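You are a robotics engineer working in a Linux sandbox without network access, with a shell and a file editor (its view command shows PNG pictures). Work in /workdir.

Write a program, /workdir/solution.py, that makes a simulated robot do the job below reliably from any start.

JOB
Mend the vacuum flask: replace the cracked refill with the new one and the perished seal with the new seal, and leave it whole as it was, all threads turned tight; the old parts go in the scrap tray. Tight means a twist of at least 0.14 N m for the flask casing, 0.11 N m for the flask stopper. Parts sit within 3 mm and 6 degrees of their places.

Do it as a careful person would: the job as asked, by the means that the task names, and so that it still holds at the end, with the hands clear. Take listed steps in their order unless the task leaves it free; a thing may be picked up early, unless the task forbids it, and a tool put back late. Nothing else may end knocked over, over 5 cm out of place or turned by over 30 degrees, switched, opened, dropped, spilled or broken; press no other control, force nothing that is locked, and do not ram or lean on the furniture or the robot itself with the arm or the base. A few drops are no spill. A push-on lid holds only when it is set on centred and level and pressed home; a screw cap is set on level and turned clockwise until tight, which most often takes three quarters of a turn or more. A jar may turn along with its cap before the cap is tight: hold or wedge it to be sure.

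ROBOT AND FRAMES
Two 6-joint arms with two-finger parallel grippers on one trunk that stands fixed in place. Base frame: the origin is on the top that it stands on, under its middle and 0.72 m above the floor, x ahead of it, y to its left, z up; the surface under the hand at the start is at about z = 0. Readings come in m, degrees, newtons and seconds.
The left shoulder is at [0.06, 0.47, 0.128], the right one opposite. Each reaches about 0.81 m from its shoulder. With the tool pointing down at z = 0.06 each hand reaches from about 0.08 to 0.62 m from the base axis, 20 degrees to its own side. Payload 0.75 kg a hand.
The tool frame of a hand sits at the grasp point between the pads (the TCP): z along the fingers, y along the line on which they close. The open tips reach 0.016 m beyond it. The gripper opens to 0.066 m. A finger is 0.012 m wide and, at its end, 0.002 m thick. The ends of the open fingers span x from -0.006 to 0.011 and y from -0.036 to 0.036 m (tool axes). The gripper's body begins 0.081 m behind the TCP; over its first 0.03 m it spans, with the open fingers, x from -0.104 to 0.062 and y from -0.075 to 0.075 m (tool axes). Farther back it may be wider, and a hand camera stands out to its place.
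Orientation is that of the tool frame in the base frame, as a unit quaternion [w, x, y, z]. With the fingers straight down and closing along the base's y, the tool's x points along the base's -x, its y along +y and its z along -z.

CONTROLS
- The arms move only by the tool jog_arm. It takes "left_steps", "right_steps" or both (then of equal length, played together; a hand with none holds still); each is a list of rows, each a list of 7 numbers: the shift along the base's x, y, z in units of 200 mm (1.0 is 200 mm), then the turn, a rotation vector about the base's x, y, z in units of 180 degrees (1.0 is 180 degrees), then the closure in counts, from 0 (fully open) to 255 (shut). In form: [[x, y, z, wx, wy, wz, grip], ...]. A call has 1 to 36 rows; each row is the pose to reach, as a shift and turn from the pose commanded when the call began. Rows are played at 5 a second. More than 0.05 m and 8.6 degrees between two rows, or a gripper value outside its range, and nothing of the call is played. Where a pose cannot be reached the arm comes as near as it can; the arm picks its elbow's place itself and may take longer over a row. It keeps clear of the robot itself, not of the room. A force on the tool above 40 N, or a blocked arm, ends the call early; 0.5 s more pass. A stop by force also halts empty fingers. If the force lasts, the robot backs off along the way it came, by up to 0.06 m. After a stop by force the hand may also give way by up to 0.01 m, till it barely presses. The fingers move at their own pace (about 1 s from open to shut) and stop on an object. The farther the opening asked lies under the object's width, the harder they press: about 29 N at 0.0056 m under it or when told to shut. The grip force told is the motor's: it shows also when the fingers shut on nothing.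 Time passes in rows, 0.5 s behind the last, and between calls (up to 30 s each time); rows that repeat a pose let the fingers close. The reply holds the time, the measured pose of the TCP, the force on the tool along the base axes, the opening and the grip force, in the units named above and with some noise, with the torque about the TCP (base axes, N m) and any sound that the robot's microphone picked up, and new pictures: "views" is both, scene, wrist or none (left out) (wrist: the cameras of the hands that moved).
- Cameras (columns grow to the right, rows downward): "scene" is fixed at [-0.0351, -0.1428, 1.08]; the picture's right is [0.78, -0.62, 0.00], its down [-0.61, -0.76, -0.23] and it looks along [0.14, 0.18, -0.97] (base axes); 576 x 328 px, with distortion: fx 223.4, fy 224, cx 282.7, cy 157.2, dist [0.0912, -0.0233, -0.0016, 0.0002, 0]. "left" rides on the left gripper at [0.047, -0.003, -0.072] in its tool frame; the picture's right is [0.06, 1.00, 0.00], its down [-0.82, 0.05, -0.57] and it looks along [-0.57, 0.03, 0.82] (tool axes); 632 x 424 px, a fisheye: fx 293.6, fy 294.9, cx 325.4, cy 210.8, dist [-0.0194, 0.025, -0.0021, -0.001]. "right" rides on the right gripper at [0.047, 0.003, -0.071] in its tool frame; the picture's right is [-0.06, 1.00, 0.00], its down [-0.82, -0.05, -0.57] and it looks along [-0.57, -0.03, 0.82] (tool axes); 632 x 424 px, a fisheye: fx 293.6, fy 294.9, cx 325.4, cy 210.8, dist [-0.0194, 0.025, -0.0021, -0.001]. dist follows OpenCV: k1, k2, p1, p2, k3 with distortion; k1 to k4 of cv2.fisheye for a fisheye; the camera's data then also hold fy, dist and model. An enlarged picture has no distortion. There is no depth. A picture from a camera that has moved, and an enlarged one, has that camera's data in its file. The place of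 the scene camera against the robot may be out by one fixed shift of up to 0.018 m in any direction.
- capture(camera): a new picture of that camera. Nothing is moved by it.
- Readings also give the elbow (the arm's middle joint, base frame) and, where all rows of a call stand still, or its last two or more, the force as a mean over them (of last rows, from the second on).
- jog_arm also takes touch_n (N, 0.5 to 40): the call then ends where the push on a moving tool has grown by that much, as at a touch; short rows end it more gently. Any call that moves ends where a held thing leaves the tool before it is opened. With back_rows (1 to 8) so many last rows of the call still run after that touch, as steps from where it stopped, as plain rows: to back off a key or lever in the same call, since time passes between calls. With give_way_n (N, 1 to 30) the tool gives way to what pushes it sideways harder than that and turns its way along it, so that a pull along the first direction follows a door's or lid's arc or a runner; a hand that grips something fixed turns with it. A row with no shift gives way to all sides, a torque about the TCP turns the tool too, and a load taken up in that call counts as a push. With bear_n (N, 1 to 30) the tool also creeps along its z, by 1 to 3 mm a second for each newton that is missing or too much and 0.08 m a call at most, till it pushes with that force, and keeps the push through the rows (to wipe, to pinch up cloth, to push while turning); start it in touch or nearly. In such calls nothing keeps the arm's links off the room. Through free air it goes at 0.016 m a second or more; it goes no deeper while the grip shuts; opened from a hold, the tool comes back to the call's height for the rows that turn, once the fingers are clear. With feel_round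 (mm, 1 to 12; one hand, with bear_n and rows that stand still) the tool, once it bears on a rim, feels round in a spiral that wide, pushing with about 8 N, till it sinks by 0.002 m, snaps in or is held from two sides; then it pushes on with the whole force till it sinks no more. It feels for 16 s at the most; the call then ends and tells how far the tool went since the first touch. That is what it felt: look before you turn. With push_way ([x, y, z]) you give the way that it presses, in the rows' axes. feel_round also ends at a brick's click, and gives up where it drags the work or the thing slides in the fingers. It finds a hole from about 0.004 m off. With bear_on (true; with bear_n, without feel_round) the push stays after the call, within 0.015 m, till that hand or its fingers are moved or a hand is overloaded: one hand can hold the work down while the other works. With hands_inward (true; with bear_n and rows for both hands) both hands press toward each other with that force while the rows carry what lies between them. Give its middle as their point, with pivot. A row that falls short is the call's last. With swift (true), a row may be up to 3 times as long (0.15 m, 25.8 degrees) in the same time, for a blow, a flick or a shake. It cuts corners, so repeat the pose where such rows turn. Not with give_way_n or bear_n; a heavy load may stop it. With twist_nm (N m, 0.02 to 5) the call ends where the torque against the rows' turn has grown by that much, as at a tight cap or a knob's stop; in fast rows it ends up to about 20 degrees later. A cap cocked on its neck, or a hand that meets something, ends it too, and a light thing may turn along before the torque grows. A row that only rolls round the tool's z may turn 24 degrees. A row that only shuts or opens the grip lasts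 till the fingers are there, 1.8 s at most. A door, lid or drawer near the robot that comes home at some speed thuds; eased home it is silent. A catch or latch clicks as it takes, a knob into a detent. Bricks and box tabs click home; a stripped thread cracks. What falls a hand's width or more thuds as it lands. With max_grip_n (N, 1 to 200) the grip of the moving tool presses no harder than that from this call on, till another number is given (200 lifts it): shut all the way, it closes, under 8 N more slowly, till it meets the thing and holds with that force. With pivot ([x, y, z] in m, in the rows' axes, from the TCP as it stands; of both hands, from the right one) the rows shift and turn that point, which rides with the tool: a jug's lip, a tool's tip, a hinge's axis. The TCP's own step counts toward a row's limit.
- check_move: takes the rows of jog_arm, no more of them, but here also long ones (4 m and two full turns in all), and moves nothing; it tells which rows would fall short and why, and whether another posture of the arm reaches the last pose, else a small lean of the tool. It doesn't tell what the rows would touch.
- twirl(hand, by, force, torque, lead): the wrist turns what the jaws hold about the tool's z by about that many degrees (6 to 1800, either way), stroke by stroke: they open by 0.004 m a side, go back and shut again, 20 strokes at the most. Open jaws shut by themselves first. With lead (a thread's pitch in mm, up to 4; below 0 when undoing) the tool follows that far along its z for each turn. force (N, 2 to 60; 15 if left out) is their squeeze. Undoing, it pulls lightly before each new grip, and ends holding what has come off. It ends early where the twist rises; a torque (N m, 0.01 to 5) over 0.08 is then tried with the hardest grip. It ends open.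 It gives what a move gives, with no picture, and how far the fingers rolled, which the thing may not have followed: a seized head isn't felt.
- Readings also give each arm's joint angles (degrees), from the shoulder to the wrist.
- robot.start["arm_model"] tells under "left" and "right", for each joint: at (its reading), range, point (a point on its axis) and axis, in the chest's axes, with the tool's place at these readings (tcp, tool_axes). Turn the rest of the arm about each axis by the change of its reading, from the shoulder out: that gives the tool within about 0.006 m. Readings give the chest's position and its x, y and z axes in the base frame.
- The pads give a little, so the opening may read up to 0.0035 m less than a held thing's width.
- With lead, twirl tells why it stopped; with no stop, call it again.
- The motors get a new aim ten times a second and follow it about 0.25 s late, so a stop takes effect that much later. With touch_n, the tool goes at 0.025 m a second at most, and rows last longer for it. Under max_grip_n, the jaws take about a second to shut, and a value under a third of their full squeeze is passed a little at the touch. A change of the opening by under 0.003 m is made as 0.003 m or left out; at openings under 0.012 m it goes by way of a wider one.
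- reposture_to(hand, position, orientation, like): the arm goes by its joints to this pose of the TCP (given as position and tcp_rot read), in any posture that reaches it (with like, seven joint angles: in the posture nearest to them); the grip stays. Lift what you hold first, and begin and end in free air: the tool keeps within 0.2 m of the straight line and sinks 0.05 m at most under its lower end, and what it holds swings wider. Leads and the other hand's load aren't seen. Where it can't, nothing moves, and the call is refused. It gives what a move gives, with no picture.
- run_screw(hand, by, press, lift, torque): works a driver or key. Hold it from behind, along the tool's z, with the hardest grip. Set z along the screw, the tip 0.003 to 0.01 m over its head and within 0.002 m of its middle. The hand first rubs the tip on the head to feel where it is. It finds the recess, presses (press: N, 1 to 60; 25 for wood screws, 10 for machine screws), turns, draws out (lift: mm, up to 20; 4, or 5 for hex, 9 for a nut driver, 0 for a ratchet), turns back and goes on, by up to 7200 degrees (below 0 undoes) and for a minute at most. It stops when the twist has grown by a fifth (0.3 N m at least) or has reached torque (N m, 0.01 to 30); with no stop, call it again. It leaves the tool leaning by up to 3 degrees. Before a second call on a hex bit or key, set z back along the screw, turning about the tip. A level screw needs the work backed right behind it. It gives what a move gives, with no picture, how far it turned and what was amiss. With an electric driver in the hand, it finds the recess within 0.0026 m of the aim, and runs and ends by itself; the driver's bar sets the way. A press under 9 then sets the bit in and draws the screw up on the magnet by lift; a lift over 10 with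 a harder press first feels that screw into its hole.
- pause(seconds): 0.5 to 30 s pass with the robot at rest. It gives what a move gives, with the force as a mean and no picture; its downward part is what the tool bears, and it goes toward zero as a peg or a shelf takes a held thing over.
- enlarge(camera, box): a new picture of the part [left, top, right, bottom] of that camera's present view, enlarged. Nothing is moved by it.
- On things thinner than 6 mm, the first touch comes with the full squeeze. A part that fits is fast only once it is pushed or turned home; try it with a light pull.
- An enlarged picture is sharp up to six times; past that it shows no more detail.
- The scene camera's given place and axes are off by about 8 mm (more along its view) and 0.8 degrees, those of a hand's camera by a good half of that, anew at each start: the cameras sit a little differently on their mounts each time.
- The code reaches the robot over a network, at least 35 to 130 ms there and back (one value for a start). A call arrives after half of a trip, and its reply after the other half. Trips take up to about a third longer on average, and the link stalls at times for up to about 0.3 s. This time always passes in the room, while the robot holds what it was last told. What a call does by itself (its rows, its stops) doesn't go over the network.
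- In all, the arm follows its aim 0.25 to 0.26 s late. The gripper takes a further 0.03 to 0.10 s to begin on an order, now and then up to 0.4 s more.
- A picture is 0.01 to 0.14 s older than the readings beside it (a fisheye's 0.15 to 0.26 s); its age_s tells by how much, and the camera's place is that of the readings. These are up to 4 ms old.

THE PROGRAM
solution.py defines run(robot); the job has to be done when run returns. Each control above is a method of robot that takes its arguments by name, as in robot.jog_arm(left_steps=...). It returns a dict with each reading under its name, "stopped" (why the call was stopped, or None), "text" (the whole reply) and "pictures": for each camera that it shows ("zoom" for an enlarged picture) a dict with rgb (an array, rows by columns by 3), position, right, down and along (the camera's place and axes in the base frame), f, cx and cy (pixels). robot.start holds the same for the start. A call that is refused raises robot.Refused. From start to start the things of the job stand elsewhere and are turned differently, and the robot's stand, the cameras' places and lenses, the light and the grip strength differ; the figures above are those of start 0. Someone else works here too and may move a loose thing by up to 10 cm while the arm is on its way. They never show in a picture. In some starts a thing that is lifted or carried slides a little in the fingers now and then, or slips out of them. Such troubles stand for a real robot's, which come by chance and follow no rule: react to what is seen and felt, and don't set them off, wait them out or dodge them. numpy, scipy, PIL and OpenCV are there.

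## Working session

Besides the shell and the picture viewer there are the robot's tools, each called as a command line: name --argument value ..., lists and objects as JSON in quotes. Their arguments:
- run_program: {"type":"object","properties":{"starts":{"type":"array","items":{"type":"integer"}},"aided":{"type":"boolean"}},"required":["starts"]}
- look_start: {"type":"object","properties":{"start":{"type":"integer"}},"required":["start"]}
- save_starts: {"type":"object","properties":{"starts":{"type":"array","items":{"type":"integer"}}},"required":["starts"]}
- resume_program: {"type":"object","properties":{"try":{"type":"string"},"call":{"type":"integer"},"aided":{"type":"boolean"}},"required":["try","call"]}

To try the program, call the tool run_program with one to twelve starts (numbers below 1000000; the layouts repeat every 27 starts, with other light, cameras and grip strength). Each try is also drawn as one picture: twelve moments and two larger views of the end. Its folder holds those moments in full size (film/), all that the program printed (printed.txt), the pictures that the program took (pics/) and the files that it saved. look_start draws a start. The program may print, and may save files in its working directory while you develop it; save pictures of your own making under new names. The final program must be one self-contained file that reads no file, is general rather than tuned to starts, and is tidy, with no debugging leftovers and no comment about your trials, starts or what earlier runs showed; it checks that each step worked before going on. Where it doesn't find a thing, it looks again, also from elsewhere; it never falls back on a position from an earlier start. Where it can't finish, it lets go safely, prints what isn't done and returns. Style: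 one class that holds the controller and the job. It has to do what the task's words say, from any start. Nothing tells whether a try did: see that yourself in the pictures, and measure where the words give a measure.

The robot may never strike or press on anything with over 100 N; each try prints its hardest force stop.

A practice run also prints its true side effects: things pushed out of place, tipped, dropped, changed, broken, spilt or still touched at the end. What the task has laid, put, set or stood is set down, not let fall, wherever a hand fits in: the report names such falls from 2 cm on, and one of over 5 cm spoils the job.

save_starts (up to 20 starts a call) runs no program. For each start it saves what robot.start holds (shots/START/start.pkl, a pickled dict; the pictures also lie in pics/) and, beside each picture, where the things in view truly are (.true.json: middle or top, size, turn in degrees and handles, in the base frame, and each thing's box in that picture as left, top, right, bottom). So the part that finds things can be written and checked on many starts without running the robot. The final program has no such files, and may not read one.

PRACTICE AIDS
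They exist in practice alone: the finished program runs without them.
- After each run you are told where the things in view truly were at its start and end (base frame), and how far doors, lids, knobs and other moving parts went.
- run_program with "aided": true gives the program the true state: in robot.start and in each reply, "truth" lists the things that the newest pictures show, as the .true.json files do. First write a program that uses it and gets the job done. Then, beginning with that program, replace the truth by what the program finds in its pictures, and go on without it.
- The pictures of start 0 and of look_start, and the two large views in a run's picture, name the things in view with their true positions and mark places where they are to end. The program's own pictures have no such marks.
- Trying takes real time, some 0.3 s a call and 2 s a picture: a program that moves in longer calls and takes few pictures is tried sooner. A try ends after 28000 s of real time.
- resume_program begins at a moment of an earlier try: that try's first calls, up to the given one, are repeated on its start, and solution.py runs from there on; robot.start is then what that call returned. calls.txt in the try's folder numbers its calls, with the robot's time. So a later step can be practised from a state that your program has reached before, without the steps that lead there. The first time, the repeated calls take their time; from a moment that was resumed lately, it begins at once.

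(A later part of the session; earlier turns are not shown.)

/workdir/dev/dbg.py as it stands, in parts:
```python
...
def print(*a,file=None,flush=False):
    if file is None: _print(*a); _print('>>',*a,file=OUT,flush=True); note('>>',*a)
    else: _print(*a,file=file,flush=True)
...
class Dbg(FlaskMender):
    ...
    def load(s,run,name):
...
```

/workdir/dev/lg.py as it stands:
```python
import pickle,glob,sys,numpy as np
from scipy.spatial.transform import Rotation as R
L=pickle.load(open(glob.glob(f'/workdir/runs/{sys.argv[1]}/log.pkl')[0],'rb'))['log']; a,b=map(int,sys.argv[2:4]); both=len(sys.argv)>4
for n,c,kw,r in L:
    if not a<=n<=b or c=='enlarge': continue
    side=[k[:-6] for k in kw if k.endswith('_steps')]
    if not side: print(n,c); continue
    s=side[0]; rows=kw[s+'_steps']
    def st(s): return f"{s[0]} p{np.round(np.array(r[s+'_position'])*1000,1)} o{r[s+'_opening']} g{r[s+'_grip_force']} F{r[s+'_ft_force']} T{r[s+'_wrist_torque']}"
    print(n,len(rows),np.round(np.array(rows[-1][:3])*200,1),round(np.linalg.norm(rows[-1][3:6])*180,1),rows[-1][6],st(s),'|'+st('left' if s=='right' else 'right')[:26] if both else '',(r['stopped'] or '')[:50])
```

```bash
cd /workdir; sed -n 330,653p src/e_ctrl.py
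```

```text
            higher = self.solve(hand, now + 0.02 * UP, now_axes, self.joints(hand)[3])
            if self.clearance(hand, higher, load=hand.load) > 0.015:
                self.rise(hand, now[2] + 0.02)
        raise RuntimeError(f"the {hand.side} hand doesn't get to its aim")

    def follow(self, hand, postures):
        """Takes the arm through postures in rows, and by its joints where the wrist has to pass through straight."""
        postures = [posture for posture in postures[:-1] if abs(posture[4]) > STRAIGHT_WRIST] + postures[-1:]
        while postures:
            bend = self.joints(hand)[4]
            done = list(takewhile(lambda posture: posture[4] * bend > 0.02, postures))
            if done:
                self.play(hand, [forward(hand.side, posture)[:2] for posture in done])
            del postures[:len(done)]
            if postures:
                # Rows let the forearm's roll stray, so a second try begins from the last posture as it was planned.
                count = self.go_by_joints(hand, postures[:6]) or (
                    self.go_by_joints(hand, done[:-4:-1]) and self.go_by_joints(hand, postures[:6]))
                if not count:
                    return
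                del postures[:count]

    def go_by_joints(self, hand, postures):
        """Goes to the first of these postures that the arm finds a way to; tells which that was, counting from 1."""
        for count, posture in enumerate(postures, 1):
            tcp, axes = forward(hand.side, posture)[:2]
            x, y, z, w = Rotation.from_matrix(axes).as_quat()
            try:
                reply = self.call("reposture_to", hand=hand.side, position=tcp.tolist(), orientation=[w, x, y, z],
                                  like=np.insert(np.degrees(posture), 2, 0).tolist())
            except self.robot.Refused:
                continue
            self.require(not reply["stopped"], reply["stopped"])
            return count
        return 0

    # ---- Looking ----

    def close_up(self, hand, points, margin=0.012):
        """An enlarged picture round these points."""
        self.call("pause", seconds=0.5)
        lens = self.fresh_view(hand, hand.lens)
        pixels = project(lens, (points[:, None] + margin * np.vstack([np.eye(3), -np.eye(3)])).reshape(-1, 3))
        size = np.array(lens.rgb.shape[1::-1])
        box = np.r_[np.clip(pixels.min(0), 0, size - 40), np.clip(pixels.max(0), 40, size)]
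        picture = self.call("enlarge", camera=hand.side, box=[int(edge) for edge in box])["pictures"]["zoom"]
        return self.fresh_view(hand, picture)

    def find_own_fingers(self, hand):
        """Learns how the camera sits on the hand."""
        view = make_view(self.call("enlarge", camera=hand.side, box=[130, 60, 520, 320])["pictures"]["zoom"])
        view.eye, view.axes = CAMERA_AT[hand.side], CAMERA_AXES[hand.side]
        tips, share = find_fingertips(view, self.opening(hand))
        if share > 0.5:
            hand.tips_seen = (tips - view.eye) @ view.axes
        return share > 0.5

    def put(self, thing, place, spread=0.005):
        """Notes that a thing now stands at about this place."""
        thing.place[:], thing.standing = place, True
        self.doubt[thing.slots] = self.doubt[:, thing.slots] = 0
        self.doubt[thing.slots, thing.slots] = np.array([spread, spread, 0.0003]) ** 2

    def inspect(self, view, thing):
        """Fits an upright thing to a view; if it is there, its place and the arm's errors are corrected by that."""
        hand, top = view.hand, thing.place + UP * thing.shape.height
        self.place_view(view)
        moved, hand.last_look = np.abs(view.joints - hand.last_look).max(), view.joints
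        self.doubt[hand.slots, hand.slots] += ERROR_DRIFT ** 2 * min(1.0, 0.05 + moved)
        effect = np.zeros((6, len(self.belief)))
        effect[:3, thing.slots] = np.eye(3)
        for slot, change in zip(hand.slots, 1e-4 * np.eye(12)):
            eye, axes = self.camera(hand, view.joints, hand.errors + change)
            turn = turn_between(view.axes, axes)
            effect[:, slot] = -1e4 * np.r_[eye - view.eye + np.cross(turn, top - view.eye), turn]
        expected = effect @ self.doubt @ effect.T
        found = match(view, thing.shape, thing.place, UP, expected + loosely(0.001, 0.3))
        self.debug_fit(view, thing, found)
        if found.share < 0.6:
            return False
        miss = np.r_[found.top - top, np.cross(UP, found.axis)[:2]]
        weight = np.linalg.inv((expected + found.doubt * (1 + (4 * (1 - found.share)) ** 4))[:5, :5])
        surprise = miss @ weight @ miss
        self.debug_surprise(surprise)
        if surprise > 25:
            return False
        gain = self.doubt @ effect[:5].T @ weight
        self.belief += gain @ miss
        self.doubt -= gain @ effect[:5] @ self.doubt
        self.doubt = (self.doubt + self.doubt.T) / 2
        return True

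    def shows(self, view, thing):
        """How much of a thing's outline lies free in a view."""
        points = outline(Record(**{**vars(view), "screens": []}), thing.shape, thing.place, UP)[0]
        ends = thing.place + np.outer([0, thing.shape.height], UP)
        if len(points) < 20 or not in_sight(Record(**{**vars(view), "screens": []}), ends).all():
            return 0.0
        rays = points[:, None] + (view.eye - points)[:, None] * np.linspace(0.02, 0.9, 30)[:, None]
        return float((in_sight(view, points) & (self.room_at(rays, [thing], False).min(1) > 0)).mean())

    def study(self, thing, views):
        """Inspects a thing in those views that show it well; tells in how many it was found."""
        good = [view for view in views if self.shows(view, thing) > 0.7]
        good.sort(key=lambda view: unit(view.eye - thing.place)[2])
        count = sum(self.inspect(view, thing) for view in good)
        for view in views:
            self.place_view(view)
        return count

    def possible_places(self, thing, within):
        """The cells of the map where a thing may have got to, within so far of its last place."""
        points = map_points(0.01)
        takers = [self.worker] if thing is self.refill or thing is self.seal else self.hands
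        reach = np.min([self.reach_of(hand, points) for hand in takers], 0)
        allowed = (self.room_at(points) > 0.5 * thing.shape.radius) & (ring_mean(self.bare, 0.035, 0.06) > 0.4)
        return allowed & (reach > 0.11) & (reach < 0.7) & (apart(points, thing.place) < within)

    def in_tray(self, thing, views):
        """Whether the views show an old part lying in the tray; that is then noted as its place."""
        inside = gap_to_tray(self.tray, map_points()) < -0.01
        if thing is self.old_refill:
            warm = merged(views, "warm", REFILL.radius)
            warm = np.maximum(warm - np.median(warm[inside]), 0)
            merits = rectangles(warm, (REFILL.height, 2 * REFILL.radius), range(0, 180, 10)).max(0)
        else:
            merits = likeness(views, thing.shape) * (thing is self.old_seal)
        place, merit = next(peaks(merits * inside, 1))
        self.debug_peak(thing, place, merit)
        if merit > 0.09:
            thing.place[:] = place
        return merit > 0.09

    def locate(self, thing, views, within=np.inf):
        """Searches the views for a standing thing: of the likeliest places it takes the one that most views confirm."""
        thing.standing = False
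        before, best = (self.belief.copy(), self.doubt.copy()), (0, None, None)
        for place, merit in peaks(likeness(views, thing.shape) * self.possible_places(thing, within), 6):
            self.debug_peak(thing, place, merit)
            if merit > 0.09:
                self.put(thing, place, 0.004 if self.flask.standing else 0.02)
                tried = merit * self.study(thing, views), self.belief.copy(), self.doubt.copy()
                best = tried if tried[0] > best[0] else best
                self.belief[:], self.doubt[:] = before
        thing.standing = best[0] > 0
        if thing.standing:
            self.belief[:], self.doubt[:] = best[1:]
        for view in views:
            self.place_view(view)
        return thing.standing

    def locate_fallen(self, thing, views, within):
        """Searches the views for a long part that lies on its side."""
        shape, bearings, fits = thing.shape, np.arange(0, 180, 6), []
        if shape.height < 2 * shape.radius:
            return False
        tones = sum(merged(views, name, shape.radius) for name in ("warm", "not table")) / 2
        merits = rectangles(tones, (shape.height, 2 * shape.radius), bearings)
        for place, merit in peaks(merits.max(0) * self.possible_places(thing, within), 4):
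            middle, along = place + shape.radius * UP, toward(on_map(bearings[merits.argmax(0)], place))
            self.debug_peak(thing, place, merit)
            for view in sorted(views, key=lambda view: np.linalg.norm(view.eye - middle))[:4 if merit > 0.2 else 0]:
                if in_sight(view, middle + np.outer([-0.5, 0, 0.5], along * shape.height)).all():
                    fits += [match_fallen(view, shape, middle, axis) for axis in (along, -along)]
        fits = [fit for fit in fits if fit.share > 0.55]
        self.debug_fallen(thing, fits)
        if fits:
            thing.lying = max(fits, key=lambda fit: fit.share)
            thing.place[:] = thing.lying.middle * [1, 1, 0]
        return bool(fits)

    def map_bare_table(self):
        bare = sum(from_above(view, "table", 0.0)[0] > 0.5 for view in self.overviews) > 0
        patches = cv2.connectedComponents((ring_mean(bare, 0, 0.012) > 0.9).astype(np.uint8))[1]
        self.bare = ring_mean(patches == 1 + np.bincount(patches.ravel(), minlength=2)[1:].argmax(), 0, 0.012) > 0.02

    def behind_flask(self):
        """The cells of the map that the overviews would show, were the flask not in the way."""
        hidden, shown = np.zeros((2,) + MAP_SHAPE, bool)
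        points = map_points()
        for view in self.overviews if self.flask.standing else ():
            rays = points + (view.eye - points) * np.linspace(0, FLASK.height / view.eye[2], 8)[:, None, None, None]
            seen = from_above(view, "table", 0.0)[1]
            blocked = apart(rays, self.flask.place).min(0) < FLASK.radius + 0.015
            hidden, shown = hidden | seen & blocked, shown | seen & ~blocked
        return hidden & ~shown

    def map_table(self):
        """Maps where the table has been seen bare; whatever else stands on it is kept clear of."""
        self.map_bare_table()
        bare = self.bare
        table = np.zeros(MAP_SHAPE, np.uint8)
        cv2.fillConvexPoly(table, cv2.convexHull(cv2.findNonZero(bare.astype(np.uint8))), 1)
        self.off_table = MAP_CELL * cv2.distanceTransform(table, cv2.DIST_L2, 5)
        self.tray = self.clutter = None
        self.tray = find_tray(self.overviews, self.off_table > 0.05)
        points = map_points()
        known = (self.room_at(points) < 0.02) | self.behind_flask()
        for shoulder in SHOULDER.values():
            known |= (np.abs(points - shoulder + [0.04, 0, 0])[..., :2] < [0.16, 0.125]).all(-1)
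        unknown = (self.off_table > 0) & ~bare & ~known
        unknown = ring_mean(ring_mean(unknown, 0, 0.032) > 0.97, 0, 0.045) * unknown > 0.01
        self.clutter = MAP_CELL * cv2.distanceTransform((~unknown).astype(np.uint8), cv2.DIST_L2, 5)

    def take_stock(self):
        """Finds everything in the overviews taken so far."""
        middle = grid(np.arange(0, 0.25, 0.01), np.arange(-0.35, 0.35, 0.01)).reshape(-1, 3)
        for hand in self.hands:
            views = [view for view in self.overviews if view.hand is hand]
            for view in views:
                view.table_colour = usual_colour(views, middle)
        self.map_bare_table()
        self.locate(self.flask, self.overviews)
        self.map_table()
        self.holder, self.worker = sorted(self.hands, key=lambda hand: self.reach_of(hand, self.tray.place))
        self.locate(self.seal, self.overviews)
        self.locate(self.refill, self.overviews)

    def measure(self, hand, thing):
        """Looks closely at a standing thing; true if it is where it is expected, and its place is then exact."""
        ends = thing.place + np.outer([0, thing.shape.height], UP)
        view = self.close_up(hand, ends, thing.shape.radius + 0.01)
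        if self.inspect(view, thing):
            return True
        before = self.belief.copy(), self.doubt.copy()
        self.put(thing, thing.place, 0.008)
        self.doubt[hand.slots, hand.slots] += (0.4 * ERROR_SIZE) ** 2
        if self.inspect(view, thing):
            return True
        self.belief[:], self.doubt[:] = before
        return False

    def sight_load(self, viewer, carrier, length):
        """Looks at the lower end of a held part to learn how it sits; true if that is about as expected."""
        load, (base, axis), own = carrier.load, self.load_pose(carrier), viewer is carrier
        view = self.close_up(viewer, base + np.outer([-0.008, length], axis), load.shape.radius + 0.008)
        if own:
            view.screens.pop()
        for spread, least in [(0.002, 0.65), (0.006, 0.65), (0.002, 0.55)][:1 if own else 3]:
            found = match(view, load.shape, *self.load_pose(carrier), loosely(spread, 700 * spread))
            self.debug_load(view, carrier, found)
            if found.share > least and found.rim_share > 0.62 * own:
                self.hold(carrier, load.thing, found.base, found.axis, square=own)
                return True
        return False

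    def sight_slid_load(self, hand):
        """Looks for a part that may have slid or swung in the fingers."""
        view, load = self.overview(hand), hand.load
        view.screens.pop()
        found = match_held(view, load.shape, *self.pose(hand), load.base, load.axis)
        self.debug_slid(view, hand, found)
        if found.merit > 1.15:
            self.hold(hand, load.thing, found.base, found.axis, square=True)

    def casing_height(self, at_most=0.05):
        """How high over the base of the held foot the holder's camera shows the red of the casing to begin."""
        view = self.close_up(self.holder, self.held_foot() + np.outer([0.01, at_most], UP), 0.035)
        base, heights = self.held_foot(), np.arange(0.012, at_most, 0.0001)
        spokes = toward(bearing_of(view.eye - base) + np.arange(-30, 31, 3))
        wall = base + CASING.radius * spokes[:, None] + np.outer(heights, UP)
        red, green, _ = np.moveaxis(sample(view.rgb.astype(np.float32), project(view, wall)), -1, 0)
        redness = np.median(red - green, 0)
        return heights[np.cumsum(max(0.4 * redness.max(), 8) - redness).argmax()]

    def casing_middle(self):
        """Where the worker, with its fingers round the casing on the foot, sees its axis at the height of the grip."""
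        base = self.flask.place + 0.027 * UP
        view = self.close_up(self.worker, base + np.outer([0, CASING.grip], UP), CASING.radius + 0.008)
        found = match(view, CASING, base, UP, loosely(0.003, 1.5))
        self.debug_middle(view, found)
        base, axis = (found.base, found.axis) if found.share > 0.6 else (base, UP)
        return base + axis * (FLASK.grip - base[2])

    def overview(self, hand):
        """A whole picture, with the colour that the table has in it once that has been mapped."""
        self.call("pause", seconds=0.5)
        view = self.fresh_view(hand, self.call("capture", camera=hand.side)["pictures"][hand.side])
        if self.bare is not None:
            points = map_points()[self.bare][::7]
            points = points[in_sight(view, points)]
            nearest = points[np.argsort(apart(points, view.eye))[:1500]]
            view.table_colour = usual_colour([view], nearest) if len(nearest) else self.overviews[0].table_colour
        return view

    def survey(self, hand, stations):
        """Takes a picture from each station that the hand is free to go to."""
        views = []
        for x, y, bearing, dip in stations:
            pose = np.array([x, y * hand.mirror, SAFE_HEIGHT]), attitude(bearing * hand.mirror, dip)
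            if self.clearance(hand, self.solve(hand, *pose), load=hand.load) > 0.01:
                self.travel(hand, *pose)
                views.append(self.overview(hand))
        return views

    def look_round(self, hand, place):
        """Takes pictures of a place from three sides. A hand with a load stands off and looks past that."""
        distance, turn, widest = (0.2, -85 * hand.mirror, 165) if hand.load else (0.1, 0, 120)
        offsets, views = np.arange(-widest, widest + 1, 15), []
        bearings = bearing_of(place - SHOULDER[hand.side]) + offsets
        points, axes = place * [1, 1, 0] + SAFE_HEIGHT * UP - distance * toward(bearings), attitude(bearings + turn)
        risks = self.risk(hand, points, axes, load=hand.load) + 0.001 * np.abs(offsets) + 0.7 * (points[:, 0] < -0.06)
        while len(views) < 3 and risks.min() < 1:
            best = risks.argmin()
            self.travel(hand, points[best], axes[best])
            views.append(self.overview(hand))
            risks[np.abs(offsets - offsets[best]) < 50] = np.inf
        return views

    def search(self, hand, thing):
        """Looks for a thing that is not where it was: from round its last place, then from farther off."""
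        print(f"Looking for the {thing.name}.")
        self.rise(hand, thing.shape.height + 0.04)
        self.make_way_for(hand)
        thing.standing, thing.lying = False, None
        views = self.look_round(hand, thing.place)
        for stations, within in (([], 0.16), (STATIONS, 0.25), (MORE_STATIONS, np.inf)):
            if stations and hand is self.worker:
                self.send_holder_off()
            views += self.survey(hand, stations)
            if views and (self.in_tray(thing, views) or self.locate(thing, views, within)
                          or self.locate_fallen(thing, views, within)):
                return
        raise RuntimeError(f"the {thing.name} can't be found")
```

```bash
cd /workdir; cat > /tmp/fs.py <<'E'
import pickle,glob,numpy as np
for f in sorted(glob.glob('runs/09[2-4]_start*/log.pkl')):
    L=pickle.load(open(f,'rb'))['log']
    out=[];prev=None
    for n,c,kw,r in L:
        if c=='jog_arm' and kw.get('twist_nm') in (2.0,0.35):
            s=[k[:-6] for k in kw if k.endswith('_steps')][0]; o='left' if s=='right' else 'right'
            d=np.linalg.norm(np.array(r[s+'_position'])-prev[s+'_position'])*1000
            dh=np.linalg.norm(np.array(r[o+'_position'])-prev[o+'_position'])*1000
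            out.append(f"{n}:o{r[s+'_opening']*1000:.0f} d{d:.0f}/{dh:.0f} T{r[s+'_wrist_torque'][2]:.2f} g{r[s+'_grip_force']:.0f}")
        if 'left_position' in r: prev=r
    print(f.split('/')[1],len(out),' | '.join(out[:3]))
E
python3 /tmp/fs.py; ls runs/094_start483; grep -n "true\|casing" runs/094_start483/printed.txt | tail -20 | cut -c1-200
```

```text
092_start468 11 138:o61 d1/0 T-0.02 g31 | 145:o61 d2/1 T-0.06 g31 | 152:o60 d1/0 T-0.07 g31
092_start469 12 124:o61 d3/4 T-0.05 g33 | 137:o61 d2/0 T-0.04 g33 | 147:o61 d3/4 T-0.01 g33
092_start470 15 120:o60 d2/1 T-0.04 g32 | 129:o61 d4/3 T-0.08 g32 | 137:o61 d2/2 T-0.06 g32
092_start471 11 168:o61 d3/1 T-0.08 g33 | 176:o61 d2/2 T-0.03 g33 | 188:o61 d2/1 T-0.02 g33
092_start472 11 119:o60 d1/1 T-0.06 g33 | 127:o60 d1/0 T0.01 g33 | 135:o60 d2/0 T-0.07 g32
092_start473 11 168:o61 d2/2 T-0.06 g33 | 176:o61 d2/0 T-0.05 g33 | 188:o61 d2/0 T-0.03 g33
092_start474 11 129:o61 d4/3 T-0.07 g33 | 140:o61 d2/0 T-0.05 g33 | 148:o61 d2/0 T-0.03 g33
092_start475 11 166:o61 d3/4 T-0.04 g32 | 179:o61 d2/1 T-0.05 g33 | 189:o60 d2/1 T-0.06 g32
092_start476 11 122:o60 d2/0 T0.00 g33 | 131:o60 d2/1 T-0.05 g33 | 140:o60 d2/1 T-0.05 g33
092_start477 11 137:o60 d2/1 T-0.06 g33 | 145:o60 d2/0 T-0.05 g33 | 153:o61 d2/0 T-0.02 g33
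092_start478 11 161:o61 d3/2 T-0.02 g30 | 173:o61 d2/0 T0.03 g32 | 182:o61 d3/1 T0.03 g31
092_start479 11 84:o61 d3/2 T0.00 g33 | 92:o61 d2/1 T-0.01 g33 | 100:o61 d2/1 T-0.04 g33
093_start479 11 87:o61 d1/0 T-0.02 g33 | 95:o61 d3/1 T0.01 g32 | 104:o61 d2/1 T0.00 g33
093_start480 11 133:o61 d4/2 T-0.05 g32 | 142:o61 d5/2 T-0.03 g32 | 154:o61 d3/1 T-0.02 g32
093_start481 11 176:o61 d3/3 T0.00 g33 | 191:o61 d2/2 T-0.03 g32 | 205:o61 d3/0 T-0.04 g32
093_start482 11 90:o61 d3/2 T-0.01 g33 | 102:o60 d3/1 T-0.06 g32 | 111:o60 d3/1 T-0.05 g33
093_start483 11 128:o61 d1/0 T-0.05 g33 | 136:o61 d3/1 T-0.05 g33 | 145:o61 d3/1 T-0.01 g33
093_start484 11 148:o60 d4/4 T-0.04 g31 | 160:o60 d4/3 T-0.04 g31 | 173:o60 d2/0 T0.00 g30
093_start485 11 86:o60 d2/2 T0.00 g32 | 98:o61 d0/0 T0.01 g33 | 107:o61 d3/1 T-0.02 g32
093_start486 11 95:o61 d4/3 T-0.07 g32 | 106:o61 d2/0 T-0.05 g32 | 114:o61 d2/0 T-0.08 g32
093_start487 11 133:o61 d1/0 T-0.01 g33 | 140:o61 d2/0 T-0.03 g33 | 147:o61 d1/0 T-0.05 g33
093_start488 11 145:o61 d3/1 T-0.02 g31 | 157:o61 d3/2 T-0.02 g31 | 167:o61 d4/1 T-0.06 g31
093_start489 11 133:o61 d3/2 T-0.03 g30 | 142:o60 d2/3 T-0.01 g30 | 155:o60 d3/1 T-0.04 g29
093_start490 12 133:o61 d1/0 T-0.03 g32 | 141:o61 d2/3 T-0.01 g32 | 152:o61 d0/1 T-0.06 g32
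094_start483 3 135:o56 d6/5 T-0.25 g32 | 168:o47 d9/15 T-0.25 g33 | 197:o46 d9/15 T-0.46 g29
094_start491 11 131:o61 d4/4 T-0.08 g33 | 140:o61 d4/4 T-0.07 g33 | 156:o61 d2/2 T-0.06 g33
094_start492 11 138:o60 d1/0 T-0.05 g33 | 147:o60 d1/2 T-0.01 g33 | 155:o61 d1/1 T-0.02 g33
094_start493 11 138:o60 d5/3 T-0.01 g33 | 153:o60 d4/2 T-0.05 g33 | 161:o60 d1/0 T-0.03 g33
094_start494 11 135:o61 d4/3 T-0.02 g33 | 144:o61 d3/2 T-0.03 g33 | 157:o61 d1/0 T-0.03 g33
094_start495 11 141:o61 d1/0 T-0.06 g33 | 149:o60 d1/0 T-0.03 g33 | 157:o60 d1/1 T-0.02 g33
094_start496 12 130:o61 d3/3 T-0.06 g33 | 141:o60 d3/0 T-0.07 g33 | 150:o60 d2/2 T-0.05 g33
094_start497 11 128:o60 d2/1 T-0.08 g33 | 137:o60 d3/0 T-0.04 g33 | 145:o60 d2/0 T-0.04 g33
094_start498 11 185:o61 d3/1 T-0.05 g33 | 194:o61 d3/2 T-0.08 g33 | 209:o61 d3/2 T-0.04 g33
094_start499 11 127:o60 d1/0 T-0.05 g33 | 135:o60 d1/0 T-0.08 g33 | 143:o60 d1/0 T-0.04 g32
094_start500 11 189:o61 d2/1 T-0.01 g33 | 197:o61 d3/1 T-0.04 g33 | 206:o61 d2/1 T-0.03 g32
094_start501 12 144:o61 d2/2 T-0.05 g31 | 155:o61 d1/1 T-0.06 g30 | 163:o60 d2/0 T-0.05 g30
calls.txt
film
film.png
fit043.jpg
fit046.jpg
fit049.jpg
fit053.jpg
fit065.jpg
fit086.jpg
fit089.jpg
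fit097.jpg
fit122.jpg
fit153.jpg
fit185.jpg
fit216.jpg
log.pkl
more.txt
out.txt
pics
printed.txt
solution.py
state_give_up.pkl
state_grip_flask.pkl
state_look_around.pkl
state_look_closely.pkl
state_set_loads_down.pkl
1:unscrew_casing: a hand has lost the flask
2:unscrew_casing: a hand has lost the flask
3:unscrew_casing: a hand has lost the flask
4:unscrew_casing: the casing is no longer in its place
5:Not done: unscrew_casing, park_casing, pull_old_seal, scrap_old_refill, scrap_old_seal, fit_new_refill, fit_new_seal, put_casing_on, tighten_casing, finish
```

```bash
cd /workdir; cat runs/094_start483/out.txt | cut -c1-220 | tail -30; sed -n 6,40p runs/094_start483/printed.txt | cut -c1-400; python3 dev/lg.py 094_start483 92 112; python3 dev/lg.py 094_start483 132 137 b;  python3 dev/lg.py 093_start483 125 129 b
```

```text
>> unscrew_casing: a hand has lost the flask
   [135] at stroke < unscrew_casing
>> unscrew_casing: a hand has lost the flask
   [168] at stroke < unscrew_casing
>> unscrew_casing: a hand has lost the flask
   [197] at stroke < unscrew_casing
   [216] fit l CASING 0.47 off [ 5.3 -1.1 -0.8] tilt [0.8 0.8]
   [216] fit l CASING 0.49 off [ 5.9 -3.9  3.1] tilt [ 1.  -0.1]
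>> unscrew_casing: the casing is no longer in its place
   [216] at reach_round < swing_back < stroke < unscrew_casing
   [226] travel ended off [ 0.  3. -6.  0.  3. -2.] at [ 25. -28.  91.  -2. 118. -65.]
>> Not done: unscrew_casing, park_casing, pull_old_seal, scrap_old_refill, scrap_old_seal, fit_new_refill, fit_new_seal, put_casing_on, tighten_casing, finish
| look_around 40, look_closely 46, grip_flask 112, set_loads_down 224, give_up 226 | calls 226 t 311.6
92 1 [-1.4 -1.8  5.1] 0.5 0 r p[290.9 109.5  19.2] o0.0659 g0.1 F[4.6, 4.9, -1.6] T[-0.08, 0.05, 0.14]  
93 1 [-1.5 -0.   2.8] 0.6 0 r p[290.4 109.2  18.4] o0.0659 g0.1 F[3.9, 6.5, -2.3] T[-0.05, -0.07, 0.04]  
94 1 [-1.8 -0.8  3. ] 0.8 0 r p[288.5 108.3  17.6] o0.0659 g0.1 F[5.1, 7.2, -3.4] T[-0.05, -0.11, -0.07]  
95 1 [2.4 1.6 5.4] 0.8 0 r p[288.6 107.8  18.5] o0.0659 g0.1 F[-0.1, -0.3, -2.9] T[0.07, 0.03, -0.09]  
96 pause
98 3 [-9.5 13.4 -9.1] 0.5 0 r p[279.7 122.   28.4] o0.0659 g0.1 F[-4.6, -5.7, 2.1] T[-0.07, 0.0, 0.13]  
99 4 [ -8.8  12.8 -12.9] 1.2 0 r p[272.1 135.   17.2] o0.0659 g0.1 F[-4.8, -7.4, 2.0] T[0.01, 0.07, 0.08]  
100 3 [-10.3  14.   -2.5] 0.3 0 r p[263.1 149.5  12.3] o0.0659 g0.0 F[-4.9, -7.2, 1.6] T[0.01, 0.12, 0.08]  
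101 1 [-1.7 -0.4  8.4] 1.0 0 r p[261.9 148.6   9.1] o0.0659 g0.1 F[5.3, 7.4, -3.5] T[-0.09, -0.01, 0.12]  
102 1 [-0.1  0.4  5.6] 0.3 0 r p[260.6 147.8   8.5] o0.0659 g0.1 F[6.4, 9.3, -3.5] T[-0.05, 0.03, 0.12]  
103 1 [2.1 1.9 9.3] 0.7 0 r p[260.1 149.4  13.2] o0.0659 g0.0 F[-0.1, -0.2, -3.6] T[0.0, -0.03, -0.07]  
104 1 [ 2.6 -1.9 -1.1] 0.5 0 r p[260.8 150.2  19. ] o0.0659 g0.1 F[6.1, 8.3, -4.0] T[-0.01, 0.06, 0.11]  
105 1 [  0.3  -2.5 -12.7] 1.3 0 r p[263.5 148.4  18. ] o0.0659 g0.0 F[-0.6, -0.5, 0.7] T[0.06, 0.05, -0.07]  
106 1 [-3.6  3.2 -0.2] 0.5 0 r p[262.2 149.4  17.7] o0.0659 g0.1 F[-2.1, -2.2, -0.2] T[-0.03, 0.1, 0.1]  
107 2 [0. 0. 0.] 0.0 255 r p[262.  150.   17.6] o0.0607 g32.6 F[0.0, -0.3, -0.4] T[-0.02, 0.16, 0.16]  
108 1 [ 0.  0. -3.] 0.0 255 r p[262.1 150.2  17.7] o0.0607 g32.3 F[-0.6, -3.8, 1.5] T[-0.06, 0.15, 0.18]  
109 1 [ 0.  0. -3.] 0.0 255 r p[262.2 151.1  17.8] o0.0607 g32.8 F[-4.8, -7.8, 2.4] T[-0.09, 0.05, -0.04]  
110 1 [ 0.  0. -3.] 0.0 255 r p[262.4 152.   17.8] o0.0607 g32.8 F[-4.6, -8.6, 4.9] T[-0.21, 0.02, -0.04]  
111 pause
133 6 [1.  0.7 3.5] 34.8 0 l p[266.1 159.9 146.7] o0.0659 g0.0 F[0.0, -1.3, 0.2] T[0.06, -0.01, 0.0] |r p[262.4 152.9  17.9] o0. 
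134 1 [ 2.9 -0.1  5.2] 0.4 0 l p[268.1 161.3 148.3] o0.0659 g0.0 F[-0.7, 1.1, -2.2] T[-0.13, 0.0, 0.0] |r p[262.4 152.9  17.9] o0. 
135 14 [0. 0. 0.] 70.0 255 l p[263.6 160.  152.7] o0.0555 g32.4 F[-5.5, 3.7, -2.7] T[0.19, -0.07, -0.25] |r p[266.7 151.9  19.3] o0. 
136 pause
137 2 [0. 0. 0.] 0.0 0 l p[266.8 161.3 152.9] o0.0655 g0.3 F[-2.5, 3.1, -1.5] T[0.08, 0.12, -0.01] |r p[266.8 151.9  18.8] o0. 
125 pause
127 6 [-0.5  0.5  1.5] 35.5 0 l p[265.9 158.8 147.1] o0.0659 g0.0 F[-0.2, 0.1, 1.4] T[-0.11, -0.08, 0.0] |r p[260.9 150.8  13.5] o0. 
128 14 [0. 0. 0.] 70.0 255 l p[266.3 159.5 147.6] o0.0611 g33.1 F[-0.4, 1.2, 2.6] T[-0.3, 0.05, -0.05] |r p[260.9 150.8  13.6] o0. 
129 pause
```

```bash
cd /workdir; ls runs/094_start483/pics | tr '\n' ' '; ls runs/094_start483/film; cat dev/dbg.py | head -120; cat dev/t_tray.py; cat dev/full.py
```

```text
000_left.json 000_left.png 000_right.json 000_right.png 000_scene.json 000_scene.png 001_zoom.json 001_zoom.png 003_zoom.json 003_zoom.png 008_left.json 008_left.png 012_left.json 012_left.png 016_left.json 016_left.png 019_left.json 019_left.png 023_left.json 023_left.png 027_left.json 027_left.png 031_right.json 031_right.png 034_right.json 034_right.png 038_right.json 038_right.png 042_right.json 042_right.png 046_right.json 046_right.png 050_right.json 050_right.png 054_zoom.json 054_zoom.png 058_zoom.json 058_zoom.png 061_zoom.json 061_zoom.png 066_zoom.json 066_zoom.png 080_zoom.json 080_zoom.png 104_zoom.json 104_zoom.png 108_zoom.json 108_zoom.png 116_zoom.json 116_zoom.png 133_zoom.json 133_zoom.png 135_zoom.json 135_zoom.png 138_zoom.json 138_zoom.png 144_zoom.json 144_zoom.png 155_zoom.json 155_zoom.png 169_zoom.json 169_zoom.png 173_zoom.json 173_zoom.png 178_zoom.json 178_zoom.png 191_zoom.json 191_zoom.png 205_zoom.json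 205_zoom.png 209_zoom.json 209_zoom.png 213_zoom.json 213_zoom.png 224_zoom.json 224_zoom.png 237_zoom.json 237_zoom.png 240_zoom.json 240_zoom.png 246_zoom.json 246_zoom.png 00_0s.png
01_21s.png
02_41s.png
03_58s.png
04_102s.png
05_122s.png
06_144s.png
07_171s.png
08_201s.png
09_237s.png
10_279s.png
11_312s.png

import pickle, os, time, traceback
np.set_printoptions(precision=4, suppress=True, linewidth=200)
OUT=open('out.txt','w'); LOG=open('more.txt','w')
def say(*a): print(*a,file=OUT,flush=True); note(*a)
_print=print
def note(*a): _print(*a,file=LOG,flush=True)
def print(*a,file=None,flush=False):
    if file is None: _print(*a); _print('>>',*a,file=OUT,flush=True); note('>>',*a)
    else: _print(*a,file=file,flush=True)
def mm(v): return (np.asarray(v)*1000).round(1)
SHAPES=dict(FLASK=FLASK,CASING=CASING,REFILL=REFILL,NEW_SEAL=NEW_SEAL,OLD_SEAL=OLD_SEAL,SEALED=SEALED,UNSEALED=UNSEALED,FOOT=FOOT)
for _k,_v in SHAPES.items(): _v.key=_k
class Dbg(FlaskMender):
    skip=()
    def __init__(s,robot):
        s.n=0; s.k=0; s.truth={}; s.log=[]; s.fits=[]; s.quiet=False; s.was={}
        if 'left' not in (robot.start.get('pictures') or {}) or 'right' not in robot.start['pictures']: robot.start['pictures']=pickle.load(open('/workdir/shots/0/start.pkl','rb'))['pictures']
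        super().__init__(robot); s.note(robot.start)
    def note(s,r):
        for t in r.get('truth') or []:
            if 'centre' in t:
                n=t['name']; old=s.truth.get(n); s.truth[n]=t
                if old and np.linalg.norm(np.subtract(old['centre'],t['centre']))>0.012 and not any(h.load and apart(s.pose(h)[0],np.array(t['centre']))<0.05 for h in s.hands): (say if n in('flask foot','scrap tray') or old['foot_top_z'][0]<0.003 else note)(f'   ~~ [{s.n}] {n} moved',old['centre'],t['centre'],'tilt',t['tilt'])
    def call(s,control,**kw):
        s.n+=1
        try: r=super().call(control,**kw)
        except s.robot.Refused as e: say(f'   !! [{s.n}] REFUSED',control,str(e)[:300]); raise
        s.note(r); s.log.append((s.n,control,kw,{k:v for k,v in r.items() if k not in('pictures','text')}))
        odd=[x[:110] for x in r['text'].split('\n') if not x.startswith(('left_','right_','chest','time_s','left joints','right joints','truth','stops so far')) and 'times; it has' not in x and x.strip() and x!='taken']
        if odd: (note if 'torque grew' in odd[0] and len(odd)==1 else say)(f'   !! [{s.n}]',control,odd)
        return r
    def show(s,h,tag='',out=say):
        L=s.reading; p,R=s.pose(h); n=h.side
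        out(f"[{s.n}] {tag} {n[0]} p={mm(p)} z={np.degrees(R[:2,2]).round(1)} F={L[n+'_ft_force']} T={L[n+'_wrist_torque']} o={L[n+'_opening']} gf={L[n+'_grip_force']}")
    def tr(s,*names,out=say):
        for n,t in s.truth.items():
            if any(a in n for a in names) and 'carton' not in n: out('   T',n,t['centre'],'yaw',t['yaw'],'tilt',t['tilt'],t['foot_top_z'])
    def snap(s,h,tag=None):
        s.call('pause',seconds=0.5); r=s.call('capture',camera=h if isinstance(h,str) else h.side); rgb=list(r['pictures'].values())[0]['rgb']
        cv2.imwrite(f'snap{s.n:03d}{tag or ""}.jpg',cv2.cvtColor(rgb,cv2.COLOR_RGB2BGR))
    def keep(s,h,points,margin,tag):
        v=s.close_up(h,np.array(points),margin); cv2.imwrite(f'snap{s.n:03d}{tag}.jpg',cv2.cvtColor(v.rgb,cv2.COLOR_RGB2BGR)); s.fits.append(dict(name=tag,n=s.n,view=plain(v),truth=dict(s.truth))); return v
    def plan_route(s,hand,goal):
        c,g=super().plan_route(hand,goal)
        if g<0.012: (say if g<0.004 else note)(f'   [{s.n}] route {hand.side} gap {g*1000:.0f} to',mm(s.pose(hand,goal)[0]))
        return c,g
    def travel(s,hand,point,axes,*a,**k):
        if np.isnan(s.solve(hand,point,axes)).any(): say(f'   [{s.n}] first branch out',mm(point),np.degrees(inverse(hand.side,point-axes@PINCH-hand.errors[6:9],axes)-hand.errors[:6]).round())
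        r=super().travel(hand,point,axes,*a,**k); d=np.degrees(s.joints(hand)-s.solve(hand,point,axes))
        if np.abs(d).max()>6: say(f'   [{s.n}] travel ended off',d.round(0),'at',np.degrees(s.joints(hand)).round(0))
        return r
    def casing_height(s,*a):
        h=super().casing_height(*a); note(f'   [{s.n}] casing edge {h*1000:.1f}'); return h
    def grip(s,h,width,force=200):
        super().grip(h,width,force)
        if not width: s.show(h,'grip',note)
    def push_down(s,h,point,*a,**k):
        r=super().push_down(h,point,*a,**k); s.show(h,f'pushed {r} off {mm(s.pose(h)[0]-point)}',note); return r
    def press_top(s,*a):
        r=super().press_top(*a); note(f'   [{s.n}] proud',mm(r)); return r
    def overview(s,h):
        v=super().overview(h); s.lastview=v
        if s.worker: s.fits.append(dict(name='over',n=s.n,view=plain(v),truth=dict(s.truth))); cv2.imwrite(f'snap{s.n:03d}.jpg',cv2.cvtColor(v.rgb,cv2.COLOR_RGB2BGR))
        return v
    def place_tray(s,*a):
        super().place_tray(*a); t=s.truth.get('scrap tray'); e=mm(s.tray.place[:2]-t['centre'][:2]) if t else np.zeros(2)
        (say if np.abs(e).max()>20 else note)(f'   [{s.n}] tray merit {s.tray.merit:.2f} err',e,t and (s.tray.bearing-t['yaw'])%180-90)
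    def debug_slid(s,view,hand,found):
        b,a=s.load_pose(hand); (say if np.linalg.norm(found.base-b)>0.005 or found.merit<1.2 else note)(f'   [{s.n}] slid? {hand.load.shape.key} best {found.share:.2f} {found.rim_share:.2f} {found.merit:.2f} off',mm(found.base-b),'swing %.0f'%np.degrees(np.arccos(min(1,a@found.axis))))
        s.fits.append(dict(name='slid'+hand.load.shape.key,n=s.n,view=plain(view),base=found.base,axis=found.axis,place=b,truth=dict(s.truth),pose=s.pose(hand),load=(hand.load.base,hand.load.axis)))
    def debug_middle(s,view,found):
        m=found.base+found.axis*(FLASK.grip-found.base[2]); (say if found.share<0.65 else note)(f'   [{s.n}] middle {found.share:.2f} off',mm(m-s.flask.place)[:2],'base z',mm(found.base[2]),'tilt',np.degrees(found.axis[:2]).round(1),'hand',mm(s.pose(s.worker)[0]-m))
    def debug_neck(s,base,axis): note(f'   [{s.n}] on neck',mm(base-s.flask.place-SEAL_SEAT*UP),np.degrees(axis[:2]).round(1)); s.tr('new seal','new refill',out=note)
    def debug_stage(s,view,thing,shares):
        (note if shares[0]>shares[1]+0.15 and thing is s.seal else say)(f'   [{s.n}] stage {thing.name}',np.round(shares,2)); cv2.imwrite(f'snap{s.n:03d}.jpg',cv2.cvtColor(view.rgb,cv2.COLOR_RGB2BGR))
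    def debug_fallen(s,thing,fits): say(f'   [{s.n}] fallen',[(round(f.share,2),mm(f.middle).round().tolist(),round(bearing_of(f.axis))) for f in fits])
    def debug_rim(s,a,b): (say if a>0.04*b else note)(f'   [{s.n}] rim missing {a} of {b}')
    def debug_clings(s,h): s.show(h,'CLINGS')
    def debug_twists(s,t): note('   twists',t)
    def debug_trouble(s):
        note(traceback.format_exc()); say(f'   [{s.n}] at',' < '.join(f.name for f in traceback.extract_tb(__import__('sys').exc_info()[2])[:0:-1] if f.name!='require'))
        for h in s.hands: s.show(h,out=note)
        s.tr('flask','refill','seal',out=note); s.troubles=getattr(s,'troubles',0)+1
        if s.troubles>MAXTROUBLE: raise KeyboardInterrupt
    def debug_peak(s,thing,place,merit): (say if 0.05<merit<0.14 and thing.name[:2] in ('pe','cr') else note)(f'   peak {thing.name}',mm(place),round(merit,2))
    def debug_surprise(s,x):
        if x>12 and not s.quiet: (say if x>25 else note)(f'      [{s.n}] surprise {x:.0f}')
    def debug_fit(s,view,thing,found,shape=None):
        s.quiet=view.fisheye is not None
        if s.quiet: return
        s.k+=1; im=cv2.cvtColor(view.rgb,cv2.COLOR_RGB2BGR).copy(); shape=shape or thing.shape
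        for p in project(view,outline(view,shape,found.base,found.axis)[0]): cv2.circle(im,(int(p[0]*8),int(p[1]*8)),9,(0,255,0),-1,cv2.LINE_AA,3)
        cv2.imwrite(f'fit{s.n:03d}.jpg',im); h=shape.height
        (say if found.share<0.66 else note)(f'   [{s.n}] fit {view.hand.side[0]} {shape.key} {found.share:.2f} off',mm(found.base+found.axis*h-thing.place-UP*h),'tilt',np.degrees(found.axis[:2]).round(1))
        s.fits.append(dict(name=shape.key,n=s.n,view=plain(view),base=found.base,axis=found.axis,place=thing.place.copy(),truth=dict(s.truth)))
    def debug_load(s,view,carrier,found):
        b,a=s.load_pose(carrier); shape=carrier.load.shape; im=cv2.cvtColor(view.rgb,cv2.COLOR_RGB2BGR).copy()
        for p in project(view,outline(view,shape,found.base,found.axis)[0]): cv2.circle(im,(int(p[0]*8),int(p[1]*8)),9,(0,255,0),-1,cv2.LINE_AA,3)
        cv2.imwrite(f'fit{s.n:03d}.jpg',im)
        (say if view.hand is not carrier and (found.share<0.7 or np.linalg.norm(found.base-b)>0.005) else note)(f'   [{s.n}] load {view.hand.side[0]} sees {shape.key} {found.share:.2f} {found.rim_share:.2f} off',mm(found.base-b),'tilt',np.degrees(found.axis[:2]).round(1),'was',np.degrees(a[:2]).round(1))
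        s.fits.append(dict(name='load'+shape.key,n=s.n,view=plain(view),base=found.base,axis=found.axis,place=b,truth=dict(s.truth)))
    def save(s,name):
        d={k:v for k,v in vars(s).items() if k not in('robot','log','fits','reading','skip','lastview','troubles','play')}
        pickle.dump(d,open(f'state_{name}.pkl','wb')); note(f'== saved {name} at call {s.n} t={s.reading["time_s"]}'); s.marks=getattr(s,'marks',[])+[f'{name[:14]} {s.n}']
    def load(s,run,name):
        import glob
        vars(s).update(pickle.load(open(glob.glob(f'/workdir/runs/{run}/state_{name}.pkl')[0],'rb'))); s.marks=[]; s.obstacles=[]; s.in_trouble=False; s.refitting=name in('fit_new_refill','fit_new_seal','put_casing_on','tighten_casing')
        for h in s.hands:
            h.errors=s.belief[h.slots[0]:h.slots[-1]+1]; h.mirror=1 if h.side=='left' else -1
            if h.load: h.load.shape=SHAPES[h.load.shape.key]
        for t in s.things: t.place=s.belief[t.slots[0]:t.slots[-1]+1]; t.shape=SHAPES[t.shape.key]; t.stage=dict((a,c) for a,b,c in THINGS)[t.name]; t.lying=getattr(t,'lying',None)
        for a,b in (('side','tray_side'),('closed','closed_height'),('rest','holder_rest')):
            if s.work and hasattr(s.work,a): setattr(s,b,getattr(s.work,a))
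        for v in s.overviews:
            if not hasattr(v,'table_colour'): v.table_colour=v.hand.table_colour
        s.skip=name
    def attempt(s,step,*a):
        if s.skip:
            if step.__name__==s.skip: s.skip=()
UNTIL='scrap_old_seal'
MAXTROUBLE=2
RUN,N='079_start456',324
class Dbg2(Dbg):
    def lay_in_tray(s,asides,turn):
        if not hasattr(s,'done%d'%turn):
            setattr(s,'done%d'%turn,1); s.tray=Record(place=s.tray.place+toward(s.tray.bearing+200+turn)*0.09*(-1 if turn else 1)*s.tray_side,bearing=s.tray.bearing+20,merit=0.3); say('tray belief shifted')
        return super().lay_in_tray(asides,turn)
Dbg=Dbg2
def main(s):
    s.load(RUN,'pull_old_seal'); s.n=N
    s.mend()
def main(s):
    s.mend()
```

```bash
cd /workdir; python3 -c "
from PIL import Image
import glob
a=Image.open('runs/094_start483/pics/133_zoom.png');print(a.size)
fs=sorted(glob.glob('runs/093_start483/pics/*_zoom.png'));print([f[-12:-9] for f in fs][:16])
"; grep -n "grip\|casing edge" runs/094_start483/more.txt | head; grep -n "grip\|casing edge" runs/093_start483/more.txt | head -5; for d in runs/09[234]_start*; do grep "grip " $d/more.txt | grep -o "p=\[[^]]*\]" | tr -d 'p=[]' | awk '$3<25 && $3>9{printf "%s ",$3}'; echo -n "| "; done
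```

```text
(632, 632)
['001', '003', '054', '058', '061', '066', '084', '109', '113', '117', '130', '132', '136', '139', '148', '152']
36:[61] grip l p=[120.2  18.3 134. ] z=[ 0.2 -0.1] F=[-1.0, -1.3, 7.8] T=[0.28, 0.06, -0.02] o=0.0607 gf=32.9
42:[107] grip r p=[262.3 163.7  15.9] z=[-27.7  41.1] F=[0.0, -0.3, -0.4] T=[-0.02, 0.16, 0.16] o=0.0607 gf=32.6
43:   [112] casing edge 23.9
44:== saved grip_flask at call 112 t=174.5
50:   [114] casing edge 23.9
51:   [117] casing edge 23.9
77:   [145] casing edge 23.5
78:   [148] casing edge 23.7
104:   [178] casing edge 24.5
105:   [181] casing edge 24.5
36:[64] grip l p=[121.4  17.7 135.3] z=[0.1 0.1] F=[-0.3, 2.1, 0.2] T=[-0.18, 0.0, -0.03] o=0.0607 gf=33.1
42:[104] grip r p=[260.5 161.4  11.9] z=[-28.4  40.7] F=[2.9, 3.7, -0.9] T=[-0.07, -0.03, 0.18] o=0.0607 gf=32.9
43:   [110] casing edge 23.8
44:== saved grip_flask at call 110 t=173.2
50:   [112] casing edge 23.9
10.8 13.1 | 12.1 14.9 | 13.1 11.1 | 13.1 12.8 | 11.7 12.6 | 12.1 9.9 12.6 | 13.9 13.1 | 14.2 12.3 | 13.4 12.8 | 11.9 13.4 | 13.1 9.5 14. | 13.1 | 13. 12.7 | 12.8 12.9 | 10. 12.3 | 12.5 11.9 | 11.9 10.1 12.5 | 14.8 13.5 | 11.5 12.4 | 12.1 13.1 | 11.8 12.1 | 12.6 10.3 13.1 | 11. 12.8 | 12.3 13.2 | 15.9 | 12.6 12.1 | 12.1 13.2 | 13.3 13. | 11.8 13.6 12.2 | 12.7 12.5 | 12.4 13.4 | 13.5 11.4 | 12.6 13.2 | 12.5 12.9 | 12. 11.5 | 12.3 14.1 9.5 13. | 
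```

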